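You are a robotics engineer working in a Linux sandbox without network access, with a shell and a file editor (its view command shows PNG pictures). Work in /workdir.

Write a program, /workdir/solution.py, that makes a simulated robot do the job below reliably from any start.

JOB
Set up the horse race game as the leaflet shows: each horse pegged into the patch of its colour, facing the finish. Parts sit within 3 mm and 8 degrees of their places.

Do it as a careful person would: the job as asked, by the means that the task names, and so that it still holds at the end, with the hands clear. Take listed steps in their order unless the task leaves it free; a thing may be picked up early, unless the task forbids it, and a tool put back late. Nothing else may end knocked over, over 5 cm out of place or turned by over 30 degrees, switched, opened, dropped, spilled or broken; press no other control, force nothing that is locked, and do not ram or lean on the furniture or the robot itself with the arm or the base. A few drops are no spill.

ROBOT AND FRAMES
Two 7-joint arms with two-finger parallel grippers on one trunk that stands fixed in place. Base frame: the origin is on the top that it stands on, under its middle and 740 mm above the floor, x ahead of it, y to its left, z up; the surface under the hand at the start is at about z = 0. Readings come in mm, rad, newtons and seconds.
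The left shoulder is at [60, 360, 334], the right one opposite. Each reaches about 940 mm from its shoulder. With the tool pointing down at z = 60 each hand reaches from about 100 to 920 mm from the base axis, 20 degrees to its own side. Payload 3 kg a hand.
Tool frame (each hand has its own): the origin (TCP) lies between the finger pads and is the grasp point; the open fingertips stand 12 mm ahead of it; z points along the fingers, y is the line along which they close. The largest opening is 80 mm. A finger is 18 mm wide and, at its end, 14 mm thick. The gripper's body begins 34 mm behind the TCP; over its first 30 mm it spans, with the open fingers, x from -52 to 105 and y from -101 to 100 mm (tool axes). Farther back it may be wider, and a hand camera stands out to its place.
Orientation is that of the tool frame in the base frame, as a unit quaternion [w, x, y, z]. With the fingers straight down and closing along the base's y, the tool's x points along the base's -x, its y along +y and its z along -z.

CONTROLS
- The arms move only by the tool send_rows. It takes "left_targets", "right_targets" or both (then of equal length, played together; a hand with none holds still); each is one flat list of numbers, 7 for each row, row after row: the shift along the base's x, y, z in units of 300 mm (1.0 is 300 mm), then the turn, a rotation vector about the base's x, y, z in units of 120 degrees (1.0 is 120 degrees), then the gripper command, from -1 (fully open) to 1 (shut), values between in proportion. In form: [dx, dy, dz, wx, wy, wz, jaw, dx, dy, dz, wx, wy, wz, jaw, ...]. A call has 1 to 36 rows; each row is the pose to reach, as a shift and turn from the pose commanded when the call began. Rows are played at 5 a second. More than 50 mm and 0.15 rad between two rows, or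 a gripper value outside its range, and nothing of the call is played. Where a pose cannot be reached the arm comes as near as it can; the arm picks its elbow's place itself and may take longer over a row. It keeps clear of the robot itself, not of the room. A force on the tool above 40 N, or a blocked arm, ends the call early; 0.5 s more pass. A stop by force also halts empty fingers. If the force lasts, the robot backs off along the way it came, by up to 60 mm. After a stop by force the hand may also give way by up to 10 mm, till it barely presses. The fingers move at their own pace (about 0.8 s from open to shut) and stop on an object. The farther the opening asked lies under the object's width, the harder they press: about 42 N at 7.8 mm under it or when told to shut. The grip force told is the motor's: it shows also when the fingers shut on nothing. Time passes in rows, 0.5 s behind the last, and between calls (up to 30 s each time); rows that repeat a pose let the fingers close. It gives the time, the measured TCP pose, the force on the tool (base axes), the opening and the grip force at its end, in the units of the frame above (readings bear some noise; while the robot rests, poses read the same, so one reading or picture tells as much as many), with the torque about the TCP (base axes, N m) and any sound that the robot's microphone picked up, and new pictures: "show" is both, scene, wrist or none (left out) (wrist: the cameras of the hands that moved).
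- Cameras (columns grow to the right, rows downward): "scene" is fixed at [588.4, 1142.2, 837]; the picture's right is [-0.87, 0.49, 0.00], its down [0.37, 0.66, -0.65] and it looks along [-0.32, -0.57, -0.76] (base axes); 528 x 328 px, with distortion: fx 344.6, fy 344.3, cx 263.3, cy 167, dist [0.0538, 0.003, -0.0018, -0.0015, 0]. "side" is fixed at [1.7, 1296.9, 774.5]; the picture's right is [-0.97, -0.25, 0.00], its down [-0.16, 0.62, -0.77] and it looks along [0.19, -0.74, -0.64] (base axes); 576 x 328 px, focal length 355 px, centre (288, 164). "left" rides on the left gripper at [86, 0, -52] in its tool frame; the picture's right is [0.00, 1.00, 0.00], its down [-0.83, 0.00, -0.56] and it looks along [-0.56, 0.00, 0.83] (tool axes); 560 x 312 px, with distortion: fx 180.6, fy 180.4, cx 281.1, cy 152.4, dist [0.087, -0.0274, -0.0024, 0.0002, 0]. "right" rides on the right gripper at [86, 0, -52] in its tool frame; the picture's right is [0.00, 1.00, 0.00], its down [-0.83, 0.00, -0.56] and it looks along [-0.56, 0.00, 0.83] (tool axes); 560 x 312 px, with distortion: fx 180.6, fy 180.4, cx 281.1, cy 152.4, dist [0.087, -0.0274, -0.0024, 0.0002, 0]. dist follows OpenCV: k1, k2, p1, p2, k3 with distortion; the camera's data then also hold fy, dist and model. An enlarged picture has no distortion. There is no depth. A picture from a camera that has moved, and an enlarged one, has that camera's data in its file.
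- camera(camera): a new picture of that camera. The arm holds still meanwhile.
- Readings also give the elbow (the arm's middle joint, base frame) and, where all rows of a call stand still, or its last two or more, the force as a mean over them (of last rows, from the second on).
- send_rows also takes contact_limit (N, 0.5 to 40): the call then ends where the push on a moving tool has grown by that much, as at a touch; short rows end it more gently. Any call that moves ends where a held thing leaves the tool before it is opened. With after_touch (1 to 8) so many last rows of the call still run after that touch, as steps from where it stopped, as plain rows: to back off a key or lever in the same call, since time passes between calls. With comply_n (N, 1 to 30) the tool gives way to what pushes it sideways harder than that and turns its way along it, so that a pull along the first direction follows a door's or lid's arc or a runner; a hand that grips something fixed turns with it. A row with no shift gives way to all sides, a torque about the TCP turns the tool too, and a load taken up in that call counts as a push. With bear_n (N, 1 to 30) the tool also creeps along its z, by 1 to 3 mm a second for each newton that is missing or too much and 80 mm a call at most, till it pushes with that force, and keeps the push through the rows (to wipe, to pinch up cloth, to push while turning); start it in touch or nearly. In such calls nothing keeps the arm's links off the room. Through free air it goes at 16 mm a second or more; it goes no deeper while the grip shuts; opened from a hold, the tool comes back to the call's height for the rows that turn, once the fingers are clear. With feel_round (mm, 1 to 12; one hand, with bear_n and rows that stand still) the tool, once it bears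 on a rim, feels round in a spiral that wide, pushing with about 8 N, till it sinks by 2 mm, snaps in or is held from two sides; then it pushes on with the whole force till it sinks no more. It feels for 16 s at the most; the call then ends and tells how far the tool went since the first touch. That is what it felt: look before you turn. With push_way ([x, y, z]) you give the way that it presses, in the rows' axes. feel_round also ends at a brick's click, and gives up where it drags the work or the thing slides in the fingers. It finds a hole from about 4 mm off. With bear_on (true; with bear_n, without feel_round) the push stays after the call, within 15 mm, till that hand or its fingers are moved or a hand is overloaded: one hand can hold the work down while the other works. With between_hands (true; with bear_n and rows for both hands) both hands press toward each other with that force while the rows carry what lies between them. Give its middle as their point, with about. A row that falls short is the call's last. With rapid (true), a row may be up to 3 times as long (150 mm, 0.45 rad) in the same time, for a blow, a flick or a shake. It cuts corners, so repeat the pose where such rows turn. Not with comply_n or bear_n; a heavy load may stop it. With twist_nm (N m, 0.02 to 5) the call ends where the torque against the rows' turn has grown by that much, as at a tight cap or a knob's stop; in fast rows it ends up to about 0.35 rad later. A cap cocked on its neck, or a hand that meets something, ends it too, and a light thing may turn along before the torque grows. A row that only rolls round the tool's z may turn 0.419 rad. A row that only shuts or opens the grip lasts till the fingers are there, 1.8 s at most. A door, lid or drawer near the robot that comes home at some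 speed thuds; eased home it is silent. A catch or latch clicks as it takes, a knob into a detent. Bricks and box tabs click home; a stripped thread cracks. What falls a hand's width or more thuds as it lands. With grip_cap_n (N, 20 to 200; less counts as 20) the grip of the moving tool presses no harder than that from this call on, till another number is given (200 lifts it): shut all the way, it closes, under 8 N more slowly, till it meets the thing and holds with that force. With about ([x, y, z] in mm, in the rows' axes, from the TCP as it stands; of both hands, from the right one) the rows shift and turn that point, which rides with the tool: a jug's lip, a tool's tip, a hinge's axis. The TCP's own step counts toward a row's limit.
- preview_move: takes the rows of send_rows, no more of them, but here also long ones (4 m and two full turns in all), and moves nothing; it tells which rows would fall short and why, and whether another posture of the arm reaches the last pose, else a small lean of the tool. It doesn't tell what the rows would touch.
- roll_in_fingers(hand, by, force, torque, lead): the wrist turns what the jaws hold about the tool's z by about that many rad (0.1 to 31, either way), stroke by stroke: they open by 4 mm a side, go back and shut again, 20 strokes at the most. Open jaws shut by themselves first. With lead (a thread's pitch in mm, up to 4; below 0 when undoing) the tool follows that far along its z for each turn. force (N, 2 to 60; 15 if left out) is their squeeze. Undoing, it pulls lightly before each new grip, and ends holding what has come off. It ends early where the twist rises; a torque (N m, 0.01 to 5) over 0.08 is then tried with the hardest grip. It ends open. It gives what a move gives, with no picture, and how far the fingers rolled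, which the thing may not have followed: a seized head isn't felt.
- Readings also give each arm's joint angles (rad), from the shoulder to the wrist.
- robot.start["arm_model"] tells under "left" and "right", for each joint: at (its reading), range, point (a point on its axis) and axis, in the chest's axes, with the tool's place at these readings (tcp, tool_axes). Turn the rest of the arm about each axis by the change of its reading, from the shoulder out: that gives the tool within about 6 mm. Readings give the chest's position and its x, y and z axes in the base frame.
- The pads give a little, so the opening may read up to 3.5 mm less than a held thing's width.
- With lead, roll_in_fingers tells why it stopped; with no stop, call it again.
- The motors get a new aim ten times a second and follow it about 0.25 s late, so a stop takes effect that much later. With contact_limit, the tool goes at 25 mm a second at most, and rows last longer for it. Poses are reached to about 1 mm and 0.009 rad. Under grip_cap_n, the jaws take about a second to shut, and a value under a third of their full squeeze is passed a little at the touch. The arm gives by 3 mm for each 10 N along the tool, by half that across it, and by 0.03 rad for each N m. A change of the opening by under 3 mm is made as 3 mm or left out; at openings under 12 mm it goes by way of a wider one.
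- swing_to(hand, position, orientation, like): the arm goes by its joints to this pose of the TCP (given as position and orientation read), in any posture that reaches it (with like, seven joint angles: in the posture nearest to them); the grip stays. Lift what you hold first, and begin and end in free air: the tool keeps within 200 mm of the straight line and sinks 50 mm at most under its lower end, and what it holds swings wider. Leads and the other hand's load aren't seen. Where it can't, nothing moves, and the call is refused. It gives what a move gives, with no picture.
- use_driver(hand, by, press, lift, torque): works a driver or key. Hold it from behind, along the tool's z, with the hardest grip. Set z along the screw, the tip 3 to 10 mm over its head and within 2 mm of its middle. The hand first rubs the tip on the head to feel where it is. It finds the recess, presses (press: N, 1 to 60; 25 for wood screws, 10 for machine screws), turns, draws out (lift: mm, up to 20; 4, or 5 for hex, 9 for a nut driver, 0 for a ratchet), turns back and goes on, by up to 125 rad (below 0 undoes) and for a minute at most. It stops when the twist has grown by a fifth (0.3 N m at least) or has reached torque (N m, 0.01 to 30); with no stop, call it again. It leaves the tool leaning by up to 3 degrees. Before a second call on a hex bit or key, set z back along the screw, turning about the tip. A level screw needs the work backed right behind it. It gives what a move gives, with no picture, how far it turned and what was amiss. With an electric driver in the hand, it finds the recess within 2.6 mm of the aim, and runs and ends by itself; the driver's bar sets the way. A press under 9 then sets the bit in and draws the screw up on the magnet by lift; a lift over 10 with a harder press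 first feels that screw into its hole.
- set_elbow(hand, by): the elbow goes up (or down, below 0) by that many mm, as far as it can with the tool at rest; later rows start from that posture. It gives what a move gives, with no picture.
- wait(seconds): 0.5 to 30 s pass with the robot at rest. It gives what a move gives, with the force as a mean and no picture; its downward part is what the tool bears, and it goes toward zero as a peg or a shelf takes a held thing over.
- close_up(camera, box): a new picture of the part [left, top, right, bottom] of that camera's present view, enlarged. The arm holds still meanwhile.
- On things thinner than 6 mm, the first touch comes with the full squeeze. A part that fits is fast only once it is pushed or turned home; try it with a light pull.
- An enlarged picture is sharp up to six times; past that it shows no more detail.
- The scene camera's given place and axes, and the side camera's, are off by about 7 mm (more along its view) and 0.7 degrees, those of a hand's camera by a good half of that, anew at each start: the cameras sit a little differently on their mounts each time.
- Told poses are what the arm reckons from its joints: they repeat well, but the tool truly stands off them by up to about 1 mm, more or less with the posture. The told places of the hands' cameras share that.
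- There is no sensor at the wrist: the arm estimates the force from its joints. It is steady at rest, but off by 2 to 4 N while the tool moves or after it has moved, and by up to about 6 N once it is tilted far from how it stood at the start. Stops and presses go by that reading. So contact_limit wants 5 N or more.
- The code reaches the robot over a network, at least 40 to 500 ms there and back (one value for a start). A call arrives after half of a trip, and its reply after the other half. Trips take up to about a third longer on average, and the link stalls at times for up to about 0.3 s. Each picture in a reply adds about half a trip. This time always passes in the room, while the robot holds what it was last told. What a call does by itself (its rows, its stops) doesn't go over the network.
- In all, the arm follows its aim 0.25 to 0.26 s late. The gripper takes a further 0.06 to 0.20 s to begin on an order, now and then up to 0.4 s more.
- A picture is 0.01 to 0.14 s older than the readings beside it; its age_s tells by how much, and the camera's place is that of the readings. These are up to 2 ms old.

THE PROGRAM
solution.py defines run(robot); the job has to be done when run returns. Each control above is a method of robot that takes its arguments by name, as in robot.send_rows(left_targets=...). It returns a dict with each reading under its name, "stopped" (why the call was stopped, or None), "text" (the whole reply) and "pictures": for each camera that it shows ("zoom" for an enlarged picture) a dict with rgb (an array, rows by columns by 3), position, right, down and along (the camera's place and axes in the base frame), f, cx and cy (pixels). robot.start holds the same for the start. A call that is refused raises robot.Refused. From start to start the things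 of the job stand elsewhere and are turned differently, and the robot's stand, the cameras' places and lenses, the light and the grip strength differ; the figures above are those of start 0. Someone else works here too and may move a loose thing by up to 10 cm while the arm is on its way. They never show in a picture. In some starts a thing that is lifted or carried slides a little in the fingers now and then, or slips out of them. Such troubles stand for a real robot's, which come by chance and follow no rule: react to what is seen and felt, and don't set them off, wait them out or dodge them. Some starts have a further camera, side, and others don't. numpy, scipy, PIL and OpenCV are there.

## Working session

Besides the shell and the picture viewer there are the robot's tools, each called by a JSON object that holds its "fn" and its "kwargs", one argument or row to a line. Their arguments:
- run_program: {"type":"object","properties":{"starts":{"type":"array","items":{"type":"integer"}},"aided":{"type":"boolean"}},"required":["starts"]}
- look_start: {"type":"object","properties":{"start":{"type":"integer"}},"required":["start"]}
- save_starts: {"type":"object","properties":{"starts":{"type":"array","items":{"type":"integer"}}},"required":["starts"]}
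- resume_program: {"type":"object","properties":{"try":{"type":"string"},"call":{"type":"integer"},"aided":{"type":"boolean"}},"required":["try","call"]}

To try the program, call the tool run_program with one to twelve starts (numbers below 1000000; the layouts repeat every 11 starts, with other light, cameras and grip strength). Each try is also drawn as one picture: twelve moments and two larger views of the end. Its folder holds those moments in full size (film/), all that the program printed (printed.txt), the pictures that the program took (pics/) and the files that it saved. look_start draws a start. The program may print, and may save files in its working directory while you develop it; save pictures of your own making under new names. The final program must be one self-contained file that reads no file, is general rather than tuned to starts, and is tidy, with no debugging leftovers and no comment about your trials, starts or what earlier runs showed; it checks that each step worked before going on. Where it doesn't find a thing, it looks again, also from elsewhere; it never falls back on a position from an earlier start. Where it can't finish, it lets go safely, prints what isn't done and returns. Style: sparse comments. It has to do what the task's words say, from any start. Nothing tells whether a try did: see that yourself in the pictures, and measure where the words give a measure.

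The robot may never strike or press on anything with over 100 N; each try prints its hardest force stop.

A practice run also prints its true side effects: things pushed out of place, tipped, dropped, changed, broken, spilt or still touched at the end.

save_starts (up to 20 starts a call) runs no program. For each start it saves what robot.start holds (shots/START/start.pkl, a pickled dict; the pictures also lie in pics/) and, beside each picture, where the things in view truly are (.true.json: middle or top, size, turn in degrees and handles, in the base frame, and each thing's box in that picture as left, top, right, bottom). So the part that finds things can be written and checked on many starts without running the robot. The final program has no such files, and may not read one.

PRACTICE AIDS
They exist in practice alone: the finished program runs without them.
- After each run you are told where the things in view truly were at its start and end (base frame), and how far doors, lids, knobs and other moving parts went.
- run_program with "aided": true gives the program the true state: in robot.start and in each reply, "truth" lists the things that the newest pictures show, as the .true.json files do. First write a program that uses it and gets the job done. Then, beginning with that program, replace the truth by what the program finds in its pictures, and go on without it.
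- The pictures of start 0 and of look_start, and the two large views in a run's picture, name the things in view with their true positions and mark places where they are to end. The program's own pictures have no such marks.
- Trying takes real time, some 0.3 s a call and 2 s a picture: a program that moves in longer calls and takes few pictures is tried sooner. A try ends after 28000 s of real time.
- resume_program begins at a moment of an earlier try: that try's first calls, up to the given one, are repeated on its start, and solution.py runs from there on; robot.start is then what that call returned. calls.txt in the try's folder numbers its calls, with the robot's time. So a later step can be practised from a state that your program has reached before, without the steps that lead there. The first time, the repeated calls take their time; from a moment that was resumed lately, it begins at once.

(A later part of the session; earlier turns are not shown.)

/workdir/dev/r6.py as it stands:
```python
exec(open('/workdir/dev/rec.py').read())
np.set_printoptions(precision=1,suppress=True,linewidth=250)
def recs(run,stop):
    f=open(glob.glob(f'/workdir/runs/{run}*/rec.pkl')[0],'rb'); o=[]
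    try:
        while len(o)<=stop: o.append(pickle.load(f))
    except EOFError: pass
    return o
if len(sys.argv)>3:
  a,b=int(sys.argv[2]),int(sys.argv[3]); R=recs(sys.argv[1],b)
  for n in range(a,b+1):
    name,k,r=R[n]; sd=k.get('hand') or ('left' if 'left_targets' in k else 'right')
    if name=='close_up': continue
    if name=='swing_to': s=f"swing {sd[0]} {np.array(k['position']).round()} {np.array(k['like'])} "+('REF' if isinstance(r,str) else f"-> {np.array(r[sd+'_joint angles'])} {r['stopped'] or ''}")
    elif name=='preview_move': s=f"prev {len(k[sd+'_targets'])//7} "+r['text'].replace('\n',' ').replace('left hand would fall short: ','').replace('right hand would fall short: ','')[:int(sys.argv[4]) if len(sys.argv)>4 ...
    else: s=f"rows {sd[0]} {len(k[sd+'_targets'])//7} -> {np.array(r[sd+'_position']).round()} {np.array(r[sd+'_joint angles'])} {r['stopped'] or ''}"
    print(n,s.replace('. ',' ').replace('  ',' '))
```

View /workdir/dev/g.png

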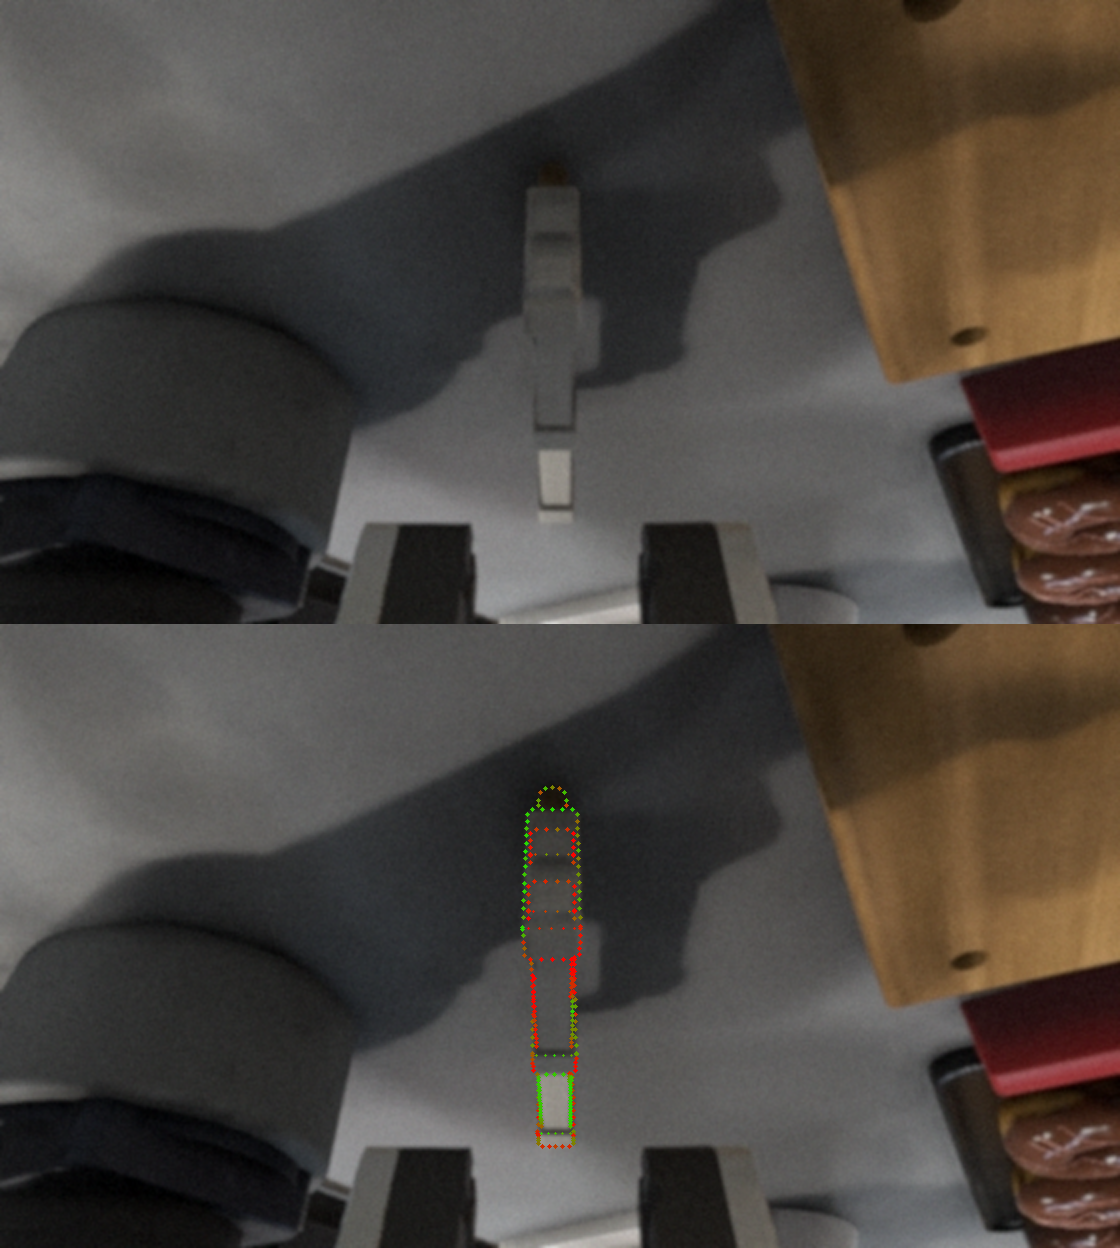

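```bash
cd /workdir/runs; grep -B6 -A1 "beam was missed" 033_start771/log.txt | cut -c1-230; echo; sed -n '/===  beam/,$p' 033_start776/log.txt | grep -vE "tour|seat|search|tumbled" | cut -c1-230 | head -50;  echo; sed -n '/===  beam/,$p' 033_start780/log.txt | grep -vE "tour|seat|search|tumbled" | cut -c1-230 | head -70
```

```text
1612 4453.8 3288     seat post True True 0.55 0.44 
1612 4453.8 3288 ===  beam [116.   0.  75.]
1612 4453.8 3289  plan beam [ 346.3 -111.2   13. ] 1.3 [r c0.4 tilt0 roll-0 at[-55.   0.  18.] w16+14] [r c0.1 tilt0 roll0 at[-55.   0.  18.] w16+7]
1612 4453.8 3289   pick
1617 4459.8 3289     fit inspect beam 0.76 [ 2.1  1.7 -1.1  0.   0.1  0.2] yaw 3.5 tilt 0.1 
1618 4464.1 3289    rows r 4 [ 293.9 -113.5   21.4] F [-0.1 -0.2  1.2] w 29.8  the force on the tool changed by as much as was a
1619 4465.7 3289 HALT in pick the beam was missed
1619 4465.7 3289 HUNT beam

 460  829.8  263 ===  beam [116.   0.  75.]
 460  829.8  264  plan beam [ 463.7 -112.4   13. ] 1.0 [l c0.2 tilt0 roll-0 at[-55.   0.  18.] w16+14] [l c0.0 tilt0 roll0 at[-55.   0.  18.] w16+7]
 460  829.8  264   pick
 468  845.8  265     fit inspect beam 0.77 [ 4.1 -1.6 -0.7 -0.   0.1 -0.2] yaw 1.1 tilt 0.1 
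 469  849.2  265    rows l 4 [ 412.5 -115.5   21.7] F [-2.2  2.1  1.4] w 29.9  the force on the tool changed by as much as was a
 470  850.4  265 HALT in pick the beam was missed
 470  850.4  265 HUNT beam
 480  855.4  289 stock; missing ['post'] True
 480  855.4  289  found beam [ 466.7 -114.    13. ] tilt 0 0 
 480  855.4  289 HUNT post
 488  883.8  290 stock; missing [] True
 488  883.8  290  found post [201.  157.2  60. ] tilt 0 0 
 488  883.8  290  plan beam [ 466.7 -114.    13. ] 1.0 [r c0.1 tilt0 roll0 at[-55.   0.  18.] w16+14] [r c0.1 tilt0 roll0 at[-55.   0.  18.] w16+7]
 488  883.8  290   pick
 496  898.9  291     fit inspect beam 0.88 [-0.6  1.1 -0.9 -0.   0.1  0.1] yaw 1.2 tilt 0.1 
 497  902.2  291    rows r 4 [ 413.  -114.2   21.4] F [-0.4 -0.8  1.8] w 29.9  the force on the tool changed by as much as was a
 498  903.4  291 HALT in pick the beam was missed
 498  903.4  291 HUNT beam
 508  909.0  308 stock; missing ['post'] True
 508  909.0  308  found beam [ 465.7 -112.7   13. ] tilt 0 0 
 508  909.0  308 HUNT post
 516  930.0  309 stock; missing [] True
 516  930.0  309  found post [201.  157.2  60. ] tilt 0 0 
 516  930.0  309  plan beam [ 465.7 -112.7   13. ] 1.1 [r c0.1 tilt0 roll-0 at[-55.   0.  18.] w16+14] [r c0.1 tilt0 roll0 at[-55.   0.  18.] w16+7]
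 516  930.0  309   pick
 520  933.6  309     fit inspect beam 0.90 [-0.7  0.3 -0.6  0.   0.   0. ] yaw 1.1 tilt 0.0 
 522  937.9  309    closed True 15.9 16
 524  939.0  310     gauge 0.85 0.85 0.85 0.85 0.85 0.84 0.85 0.84 n8 0.85  [-0.4 -0.1  1.1] [-0.  -0.2  0.1] tilt 0.2 
 524  939.0  310  plan beam [ 464.3 -111.5   71.9] 0.1 [r c0.1 tilt0 roll-0 at[-55.   0.  20.] w17+7]
 524  939.0  310   place
 527  941.7  310     gauge 0.82 0.83 0.83 0.83 0.83 0.83 0.83 0.84 n8 0.84  [ 0.3 -0.   0.7] [ 0.1 -0.3 -0. ] tilt 0.3 
 527  941.7  310     fit aim board 0.73 [-0.3  0.7 -0.2 -0.   0.1  0. ] yaw -91.1 tilt 0.1 
 529  944.6  310     gauge 0.83 0.84 0.82 0.84 0.84 0.84 0.83 0.83 n8 0.84  [ 0.3 -0.1  0.8] [ 0.1 -0.3 -0. ] tilt 0.2 
 529  944.6  310     fit aim board 0.76 [ 0.  -0.6 -0.1  0.   0.1 -0. ] yaw -91.1 tilt 0.1 
 530  947.3  310    rows r 7 [378.2 154.7 115.4] F [-1.4 -0.7  1.1] w 15.9  the force on the tool changed by as much as was a
 531  947.3  311     gauge 0.85 0.51 0.54 0.70 0.69 0.56 0.53 n7 0.85  [ 0.2 -0.1  0.9] [ 0.1 -0.3  0. ] tilt 0.4 
 531  947.3  311    INSERT True -0.1 [ 0.7  0.5 -0.8]
 534  950.9  311 REVIEW
 539  953.0  311     fit review board 0.82 [-0.7  0.6  0.   0.   0.  -0.1] yaw -91.1 tilt 0.0 
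 541  961.8  313 end

 380  634.2  109 ===  beam [116.   0.  75.]
 380  634.2  110  plan beam [ 272.6 -405.4   13. ] 3.0 [r c0.6 tilt30 roll0 at[-79.   0.  21.] w16+14] [r c0.5 tilt30 roll0 at[-79.   0.  21.] w16+7]
 380  634.2  110   pick
 388  651.0  111     fit inspect beam 0.81 [-0.9 -2.1 -0.6 -0.   0.1  0.3] yaw -4.0 tilt 0.1 
 389  654.9  111    rows r 4 [ 350.1 -412.7   24.1] F [ 0.2 -2.1  0.2] w 31.9  the force on the tool changed by as much as was a
 390  656.1  111 HALT in pick the beam was missed
 390  656.1  111 HUNT beam
 398  660.5  133 stock; missing ['post'] True
 398  660.5  133  found beam [ 274.  -407.7   13. ] tilt 0 1 
 398  660.5  133 HUNT post
 410  691.0  135 stock; missing [] True
 410  691.0  135  found post [ 439.3 -142.7   59.9] tilt 0 0 
 410  691.0  136  plan beam [ 274.  -407.7   13. ] 5.4 [r c4.1 tilt15 roll-0 at[54.  0. 18.] w16+14] [r c0.4 tilt15 roll0 at[54.  0. 18.] w16+7]
 410  691.0  136   pick
 416  702.6  137     fit inspect beam 0.84 [ 0.3 -0.1 -0.  -0.  -0.   0.1] yaw -3.9 tilt 0.0 
 416  702.6  137     fit inspect beam 0.48 [10.2 -0.1  0.  -0.  -0.  -0.1] yaw -4.0 tilt 90.0 
 418  707.4  137    closed True 15.9 16
 420  708.7  138     gauge 0.19 0.23 0.24 0.24 0.13 0.19 0.17 0.21 n53 0.32  [0. 0. 0.] [ 0. -0.  0.] tilt 1.1 
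 422  711.6  139     gauge 0.15 0.16 0.16 0.16 0.11 0.26 0.30 0.24 n53 0.32  [0. 0. 0.] [ 0. -0.  0.] tilt 0.7 
 422  711.6  139  plan beam [ 275.4 -407.9  114.6] 0.4 [r c0.4 tilt15 roll0 at[54.  0. 18.] w16+7]
 422  711.6  139   place
 422  711.6  142 HALT in place the right arm has no way there
 422  711.6  142  plan beam [ 275.4 -407.9  114.6] 1.2 [r c1.2 tilt15 roll0 at[54.  0. 18.] w16+7]
 422  711.6  142   place
 423  711.6  145   REFUSED swing_to right [ 572.4 -133.5  337.5] it found no way there; nothing moved
 426  723.3  145   REFUSED swing_to right [ 563.6 -126.3  381.2] it found no way there; nothing moved
 431  729.9  146     gauge 0.19 0.18 0.19 0.20 0.16 0.18 0.24 0.19 n53 0.32  [0. 0. 0.] [ 0. -0.  0.] tilt 0.4 
 431  729.9  146     fit aim board 0.74 [-0.8 -1.2  0.3  0.1  0.  -0.1] yaw -90.5 tilt 0.1 
 432  734.6  146    rows r 3 [ 370.9 -142.5  138.8] F [-1.4  0.5  2. ] w 14.9  the force on the tool changed by as much as was a
 433  734.6  147     gauge 0.19 0.23 0.23 0.23 0.14 0.22 0.20 0.23 n53 0.39  [0. 0. 0.] [ 0. -0.  0.] tilt 0.3 
 433  734.6  148     fit aim board 0.75 [0.6 0.5 0.1 0.1 0.  0.1] yaw -90.5 tilt 0.1 
 434  737.4  148    rows r 8 [ 370.9 -142.8  138.8] F [-0.8  0.   2.4] w 14.9  the force on the tool changed by as much as was a
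 434  737.4  148    INSERT False 24.1 [-0.4  0.2 23.8]
 436  738.4  149     gauge 0.18 0.22 0.23 0.23 0.17 0.21 0.24 0.21 n53 0.39  [0. 0. 0.] [ 0. -0.  0.] tilt 0.3 
 436  738.4  149     fit aim board 0.74 [ 0.1  0.1 -0.   0.1  0.   0. ] yaw -90.4 tilt 0.1 
 437  741.2  149    rows r 8 [ 371.3 -143.   136.6] F [ 0.4 -1.8 -0.3] w 14.9  the force on the tool changed by as much as was a
 437  741.2  149    INSERT False 21.7 [-0.3  0.4 21.5]
 439  742.3  150     gauge 0.17 0.28 0.28 0.28 0.27 0.28 0.23 0.28 n53 0.40  [0. 0. 0.] [ 0. -0.  0.] tilt 0.3 
 439  742.3  150     fit aim board 0.76 [-0.2 -0.2 -0.3  0.1  0.  -0. ] yaw -90.5 tilt 0.1 
 440  744.9  150    rows r 8 [ 371.6 -143.5  136.3] F [-0.8 -2.8  0.3] w 14.9  the force on the tool changed by as much as was a
 440  744.9  150    INSERT False 21.4 [ 0.2 -0.2 21.3]
 441  746.1  150 HALT in place the beam did not go in
 441  746.1  150  plan beam [ 317.4 -143.4  191. ] 3.0 [r c3.0 tilt15 roll0 at[54.  0. 18.] w16+7]
 441  746.1  150   place
 444  752.3  151     gauge 0.24 0.28 0.59 0.60 0.32 0.28 0.15 0.30 n53 0.60 SLID [ 4.2 -0.1 15.9] [-0.   1.8  0.1] tilt 1.7 
 444  752.3  152     fit aim board 0.75 [-0.2  0.1 -0.4  0.   0.   0. ] yaw -90.5 tilt 0.0 
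 445  755.1  152  plan beam [ 316.5 -143.2  170.6] 2.9 [r c2.9 tilt17 roll-0 at[53.  0. 36.] w16+7]
 445  755.1  152   place
 448  756.0  152     gauge 0.57 0.57 0.56 0.57 0.56 0.57 0.57 0.28 n8 0.57  [-0.   0.   0.1] [0.  0.  0.1] tilt 0.2 
 448  756.0  152     fit aim board 0.73 [-0.2 -0.  -0.3  0.   0.  -0. ] yaw -90.5 tilt 0.0 
 450  759.3  152     gauge 0.60 0.60 0.59 0.60 0.60 0.59 0.60 0.59 n8 0.60  [-0.   0.   0.1] [ 0.  -0.   0.1] tilt 0.2 
 450  759.3  152     fit aim board 0.75 [-0.1 -0.1 -0.2  0.   0.   0. ] yaw -90.5 tilt 0.0 
 451  761.4  152    rows r 7 [ 264.2 -142.   143. ] F [ 0.3 -2.6  0.5] w 14.9  the force on the tool changed by as much as was a
 452  778.7  152    INSERT False 10.5 [ 0.9 -2.4 10.1]
 454  779.8  152     gauge 0.61 0.61 0.62 0.61 0.61 0.60 0.61 0.28 n8 0.62  [0.  0.1 0.1] [ 0.  -0.1  0. ] tilt 0.7 
 454  779.8  152     fit aim board 0.75 [-0.   0.1 -0.4  0.   0.  -0. ] yaw -90.5 tilt 0.0 
 455  782.0  152    rows r 6 [ 263.6 -141.5  139.7] F [ 2.2 -3.  -0.9] w 14.9  the force on the tool changed by as much as was a
 457  800.3  153     gauge 0.56 0.26 0.27 0.27 0.29 0.30 0.30 n7 0.56  [-0.2  0.1  0.3] [ 0.  -0.6  0.1] tilt 0.2 
 457  800.3  153    INSERT True 0.1 [-0.5  0.  -1.1]
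 460  803.7  153 REVIEW
 465  806.0  153     fit review board 0.76 [-0.   0.4  0.   0.   0.  -0. ] yaw -90.5 tilt 0.0 
 467  814.5  155 end
```

```bash
cd /workdir/runs; grep -B8 -A14 "arm was stopped" 033_start772/log.txt | cut -c1-330 | head -60
```

```text
left_position: [321.6, 220.9, 111.3]
left_orientation: [0.124, 0.965, -0.205, 0.103]
left_force: [-0.4, 0.0, -1.1]
left_ft_torque: [0.1, 0.09, 0.01]
left_grip_width: 23.9
left_finger_force: 0.1
left_joint angles: [-1.04, 0.089, 1.026, 2.889, -1.848, -0.222, -1.712]
left_elbow: [156.9, 385.1
 168  288.5   78 HALT in pick the left arm was stopped
 168  288.5   79  plan orange horse [468.5 404.3  24.7] 2.9 [l c0.5 tilt15 roll-0 at[-0. -0. 22.] w10+14] [l c2.3 tilt15 roll0 at[-0. -0. 22.] w10+7]
 168  288.5   79   pick
 172  295.0   79     fit inspect horse 0.66 [ 0.5  1.1  0.5  0.1 -0.   0.6] yaw -42.3 tilt 0.1 
 174  299.4   79    closed True 10.1 10
 176  300.6   79     gauge 0.76 0.76 0.77 0.76 0.76 0.76 0.77 0.76 n8 0.77  [0.1 0.3 0.2] [-0.3 -0.2 -0.1] tilt 0.5 
 176  300.6   79  plan orange horse [469.  404.4  84.9] 2.3 [l c2.3 tilt15 roll-0 at[-0.  0. 22.] w11+7]
 176  300.6   79   place
 177  300.6   79   REFUSED swing_to left [282.2 310.3 104.3] it found no way there; nothing moved
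 180  302.4   79   REFUSED swing_to left [282.2 310.3 104.3] it found no way there; nothing moved
 184  308.0   80   REFUSED swing_to left [282.2 310.3 104.3] it found no way there; nothing moved
 187  309.4   80   REFUSED swing_to left [282.2 310.3 104.3] it found no way there; nothing moved
 188  309.4   80 HALT in place the left arm has no way there
 188  309.4   80  plan orange horse [521.8 402.7 224.9] 6.1 [l c6.1 tilt15 roll-0 at[-0.  0. 22.] w11+7]
 188  309.4   80   place
```

```bash
cd /workdir/runs; grep -B12 "SWING STOPPED" 033_start772/log.txt | cut -c1-400; grep -A2 "SWING STOPPED" 033_start772/log.txt | cut -c1-400; cat ../dev/r7.py; cd ..; python3 dev/r7.py 033_start772 168 | head -30; grep -n "fit aim board" runs/033_start772/log.txt | cut -c1-120 | head -40
```

```text
 154  267.3   77   place
 159  276.0   77     gauge 0.65 0.65 0.64 0.52 0.59 0.65 0.65 0.52 n8 0.65  [0.4 0.  0.1] [ 0.   0.1 -0.1] tilt 0.3 
 159  276.0   77     fit aim board 0.81 [ 0.3  0.4 -1.   0.1 -0.1 -0.2] yaw -90.2 tilt 0.2 
 161  279.0   78     gauge 0.65 0.65 0.44 0.53 0.57 0.65 0.65 0.44 n8 0.65  [0.3 0.1 0. ] [-0.   0.1 -0.1] tilt 0.2 
 161  279.0   78     fit aim board 0.81 [ 0.2 -0.1 -0.6  0.1 -0.1  0.1] yaw -90.1 tilt 0.2 
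 162  281.5   78    rows l 7 [246.  246.1  43.3] F [ 0.9 -0.9 -0.7] w 10.1  the force on the tool changed by as much as was a
 163  281.5   78     gauge 0.69 0.55 0.56 0.59 0.63 0.57 0.56 n7 0.69  [ 0.3  0.  -0.1] [ 0.1  0.1 -0.1] tilt 0.3 
 163  281.5   78    INSERT True 0.2 [-0.4  0.1  0.2]
 166  284.4   78     seat black horse True True 0.70 0.58 0.58 0.44 
 166  284.4   78 ===  orange horse [-132.  -54.    0.]
 166  284.4   78  plan orange horse [468.5 404.3  24.7] 2.9 [l c0.5 tilt15 roll-0 at[-0. -0. 22.] w10+14] [l c2.3 tilt15 roll0 at[-0. -0. 22.] w10+7]
 166  284.4   78   pick
 168  288.5   78    SWING STOPPED t: 288.5
 168  288.5   78    SWING STOPPED t: 288.5
left_position: [321.6, 220.9, 111.3]
left_orientation: [0.124, 0.965, -0.205, 0.103]
exec(open('/workdir/dev/r6.py').read().split('if len(sys.argv)>3')[0])
ns=list(map(int,sys.argv[2:])); R=recs(sys.argv[1],max(ns))
for n in ns:
    name,k,r=R[n]; print('-----',n,name,{a:(np.round(b[-7:],2).tolist() if isinstance(b,list) else b) for a,b in k.items()}); print(r if isinstance(r,str) else r['text'])
----- 168 swing_to {'hand': 'left', 'position': [468.48, 404.32, 92.0], 'like': [-0.82, 0.17, 0.74, 2.74, 0.67, 0.13, 1.64], 'orientation': [0.05, 0.92, -0.36, 0.12]}
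t: 288.5
left_position: [321.6, 220.9, 111.3]
left_orientation: [0.124, 0.965, -0.205, 0.103]
left_force: [-0.4, 0.0, -1.1]
left_ft_torque: [0.1, 0.09, 0.01]
left_grip_width: 23.9
left_finger_force: 0.1
left_joint angles: [-1.04, 0.089, 1.026, 2.889, -1.848, -0.222, -1.712]
left_elbow: [156.9, 385.1, 645.0]
right_position: [60.2, -774.2, 401.7]
right_orientation: [0.003, 0.376, 0.927, 0.0]
right_force: [-0.8, 0.9, -0.4]
right_ft_torque: [-0.13, -0.02, -0.09]
right_grip_width: 69.7
right_finger_force: 0.0
right_joint angles: [-1.511, -0.454, -0.052, 2.353, -0.021, 1.241, -0.78]
right_elbow: [52.2, -296.2, 654.0]
chest position: [-0.1, -0.0, 334.1]
chest axes: [[1.0, 0.0, 0.0], [0.0, 1.0, 0.0], [0.0, 0.0, 1.0]]
stops so far: 1
stopped (left hand): the arm was blocked (arm near the robot's body); the commanded pose is now the measured one
32:  91  160.8   68     fit aim board 0.60 [ 0.2 -0.3 -0.  -0.  -0.1 -0. ] yaw -89.9 tilt 0.1 
34:  93  163.8   68     fit aim board 0.61 [-0.3 -0.3 -0.2 -0.1 -0.1 -0. ] yaw -90.0 tilt 0.1 
48: 117  220.6   72     fit aim board 0.73 [ 0.1 -2.3 -0.6 -0.   0.  -0.1] yaw -90.1 tilt 0.1 
50: 119  223.6   73     fit aim board 0.74 [ 0.2 -0.2 -0.6 -0.   0.1  0. ] yaw -90.0 tilt 0.1 
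64: 139  248.7   75     fit aim board 0.80 [ 0.5  0.7 -0.4 -0.   0.   0.1] yaw -90.0 tilt 0.0 
66: 141  251.6   75     fit aim board 0.80 [ 0.  -0.  -0.4  0.   0.1 -0. ] yaw -90.0 tilt 0.1 
80: 159  276.0   77     fit aim board 0.81 [ 0.3  0.4 -1.   0.1 -0.1 -0.2] yaw -90.2 tilt 0.2 
82: 161  279.0   78     fit aim board 0.81 [ 0.2 -0.1 -0.6  0.1 -0.1  0.1] yaw -90.1 tilt 0.2 
118: 202  328.8   83     fit aim board 0.80 [-0.8 -0.1 -1.   0.  -0.1 -0.1] yaw -90.2 tilt 0.1 
120: 204  331.8   83     fit aim board 0.81 [ 0.3 -0.2 -0.9 -0.  -0.1  0. ] yaw -90.1 tilt 0.1 
134: 225  363.3   86     fit aim board 0.76 [-0.5  0.3 -0.2 -0.1  0.1  0.1] yaw -90.1 tilt 0.1 
136: 227  366.2   86     fit aim board 0.79 [ 0.3 -0.3 -0.3 -0.1 -0.1  0. ] yaw -90.1 tilt 0.1 
151: 245  390.9   92     fit aim board 0.76 [ 0.3  0.  -0.2 -0.1 -0.1 -0.1] yaw -90.1 tilt 0.1 
153: 247  393.8   93     fit aim board 0.79 [-0.2  0.1 -0.3 -0.  -0.  -0. ] yaw -90.1 tilt 0.0 
167: 266  431.7   95     fit aim board 0.78 [-2.3  0.1 -0.2 -0.1 -0.   0.4] yaw -89.8 tilt 0.1 
169: 268  435.3   95     fit aim board 0.76 [ 0.1 -0.  -0.2 -0.1 -0.1 -0. ] yaw -89.8 tilt 0.1 
185: 293  491.9  116     fit aim board 0.71 [ 0.  -0.6 -0.5  0.  -0.  -0.1] yaw -89.9 tilt 0.0 
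187: 295  495.9  117     fit aim board 0.74 [ 0.   0.3 -0.3 -0.  -0.1  0.1] yaw -89.9 tilt 0.1 
202: 316  529.7  120     fit aim board 0.80 [-0.2  1.1  0.2 -0.1 -0.1  0.1] yaw -89.7 tilt 0.1 
204: 318  532.7  120     fit aim board 0.80 [ 0.4 -0.2  0.3 -0.1 -0.1 -0. ] yaw -89.7 tilt 0.1 
234: 371  629.2  130     fit aim board 0.72 [-0.7 -0.4 -0.2  0.1  0.  -0.1] yaw -89.8 tilt 0.1 
236: 373  632.2  130     fit aim board 0.69 [ 0.1 -0.2 -0.1  0.   0.  -0. ] yaw -89.9 tilt 0.0 
251: 390  658.4  138     fit aim board 0.74 [ 0.1  0.2 -0.   0.1 -0.   0. ] yaw -89.8 tilt 0.1 
253: 392  661.3  138     fit aim board 0.75 [ 0.2  0.  -0.3  0.  -0.1 -0. ] yaw -89.8 tilt 0.1 
268: 412  701.4  148     fit aim board 0.64 [-0.3 -0.7 -0.4  0.  -0.  -0.1] yaw -89.9 tilt 0.0 
270: 414  704.4  148     fit aim board 0.67 [ 0.2  0.1 -0.3 -0.  -0.  -0. ] yaw -89.9 tilt 0.0 
285: 430  725.1  151     fit aim board 0.59 [ 0.   0.3 -0.5 -0.   0.1  0.1] yaw -89.8 tilt 0.1 
287: 432  728.8  151     fit aim board 0.61 [-0.1 -0.2  0.2 -0.   0.   0. ] yaw -89.8 tilt 0.0 
```

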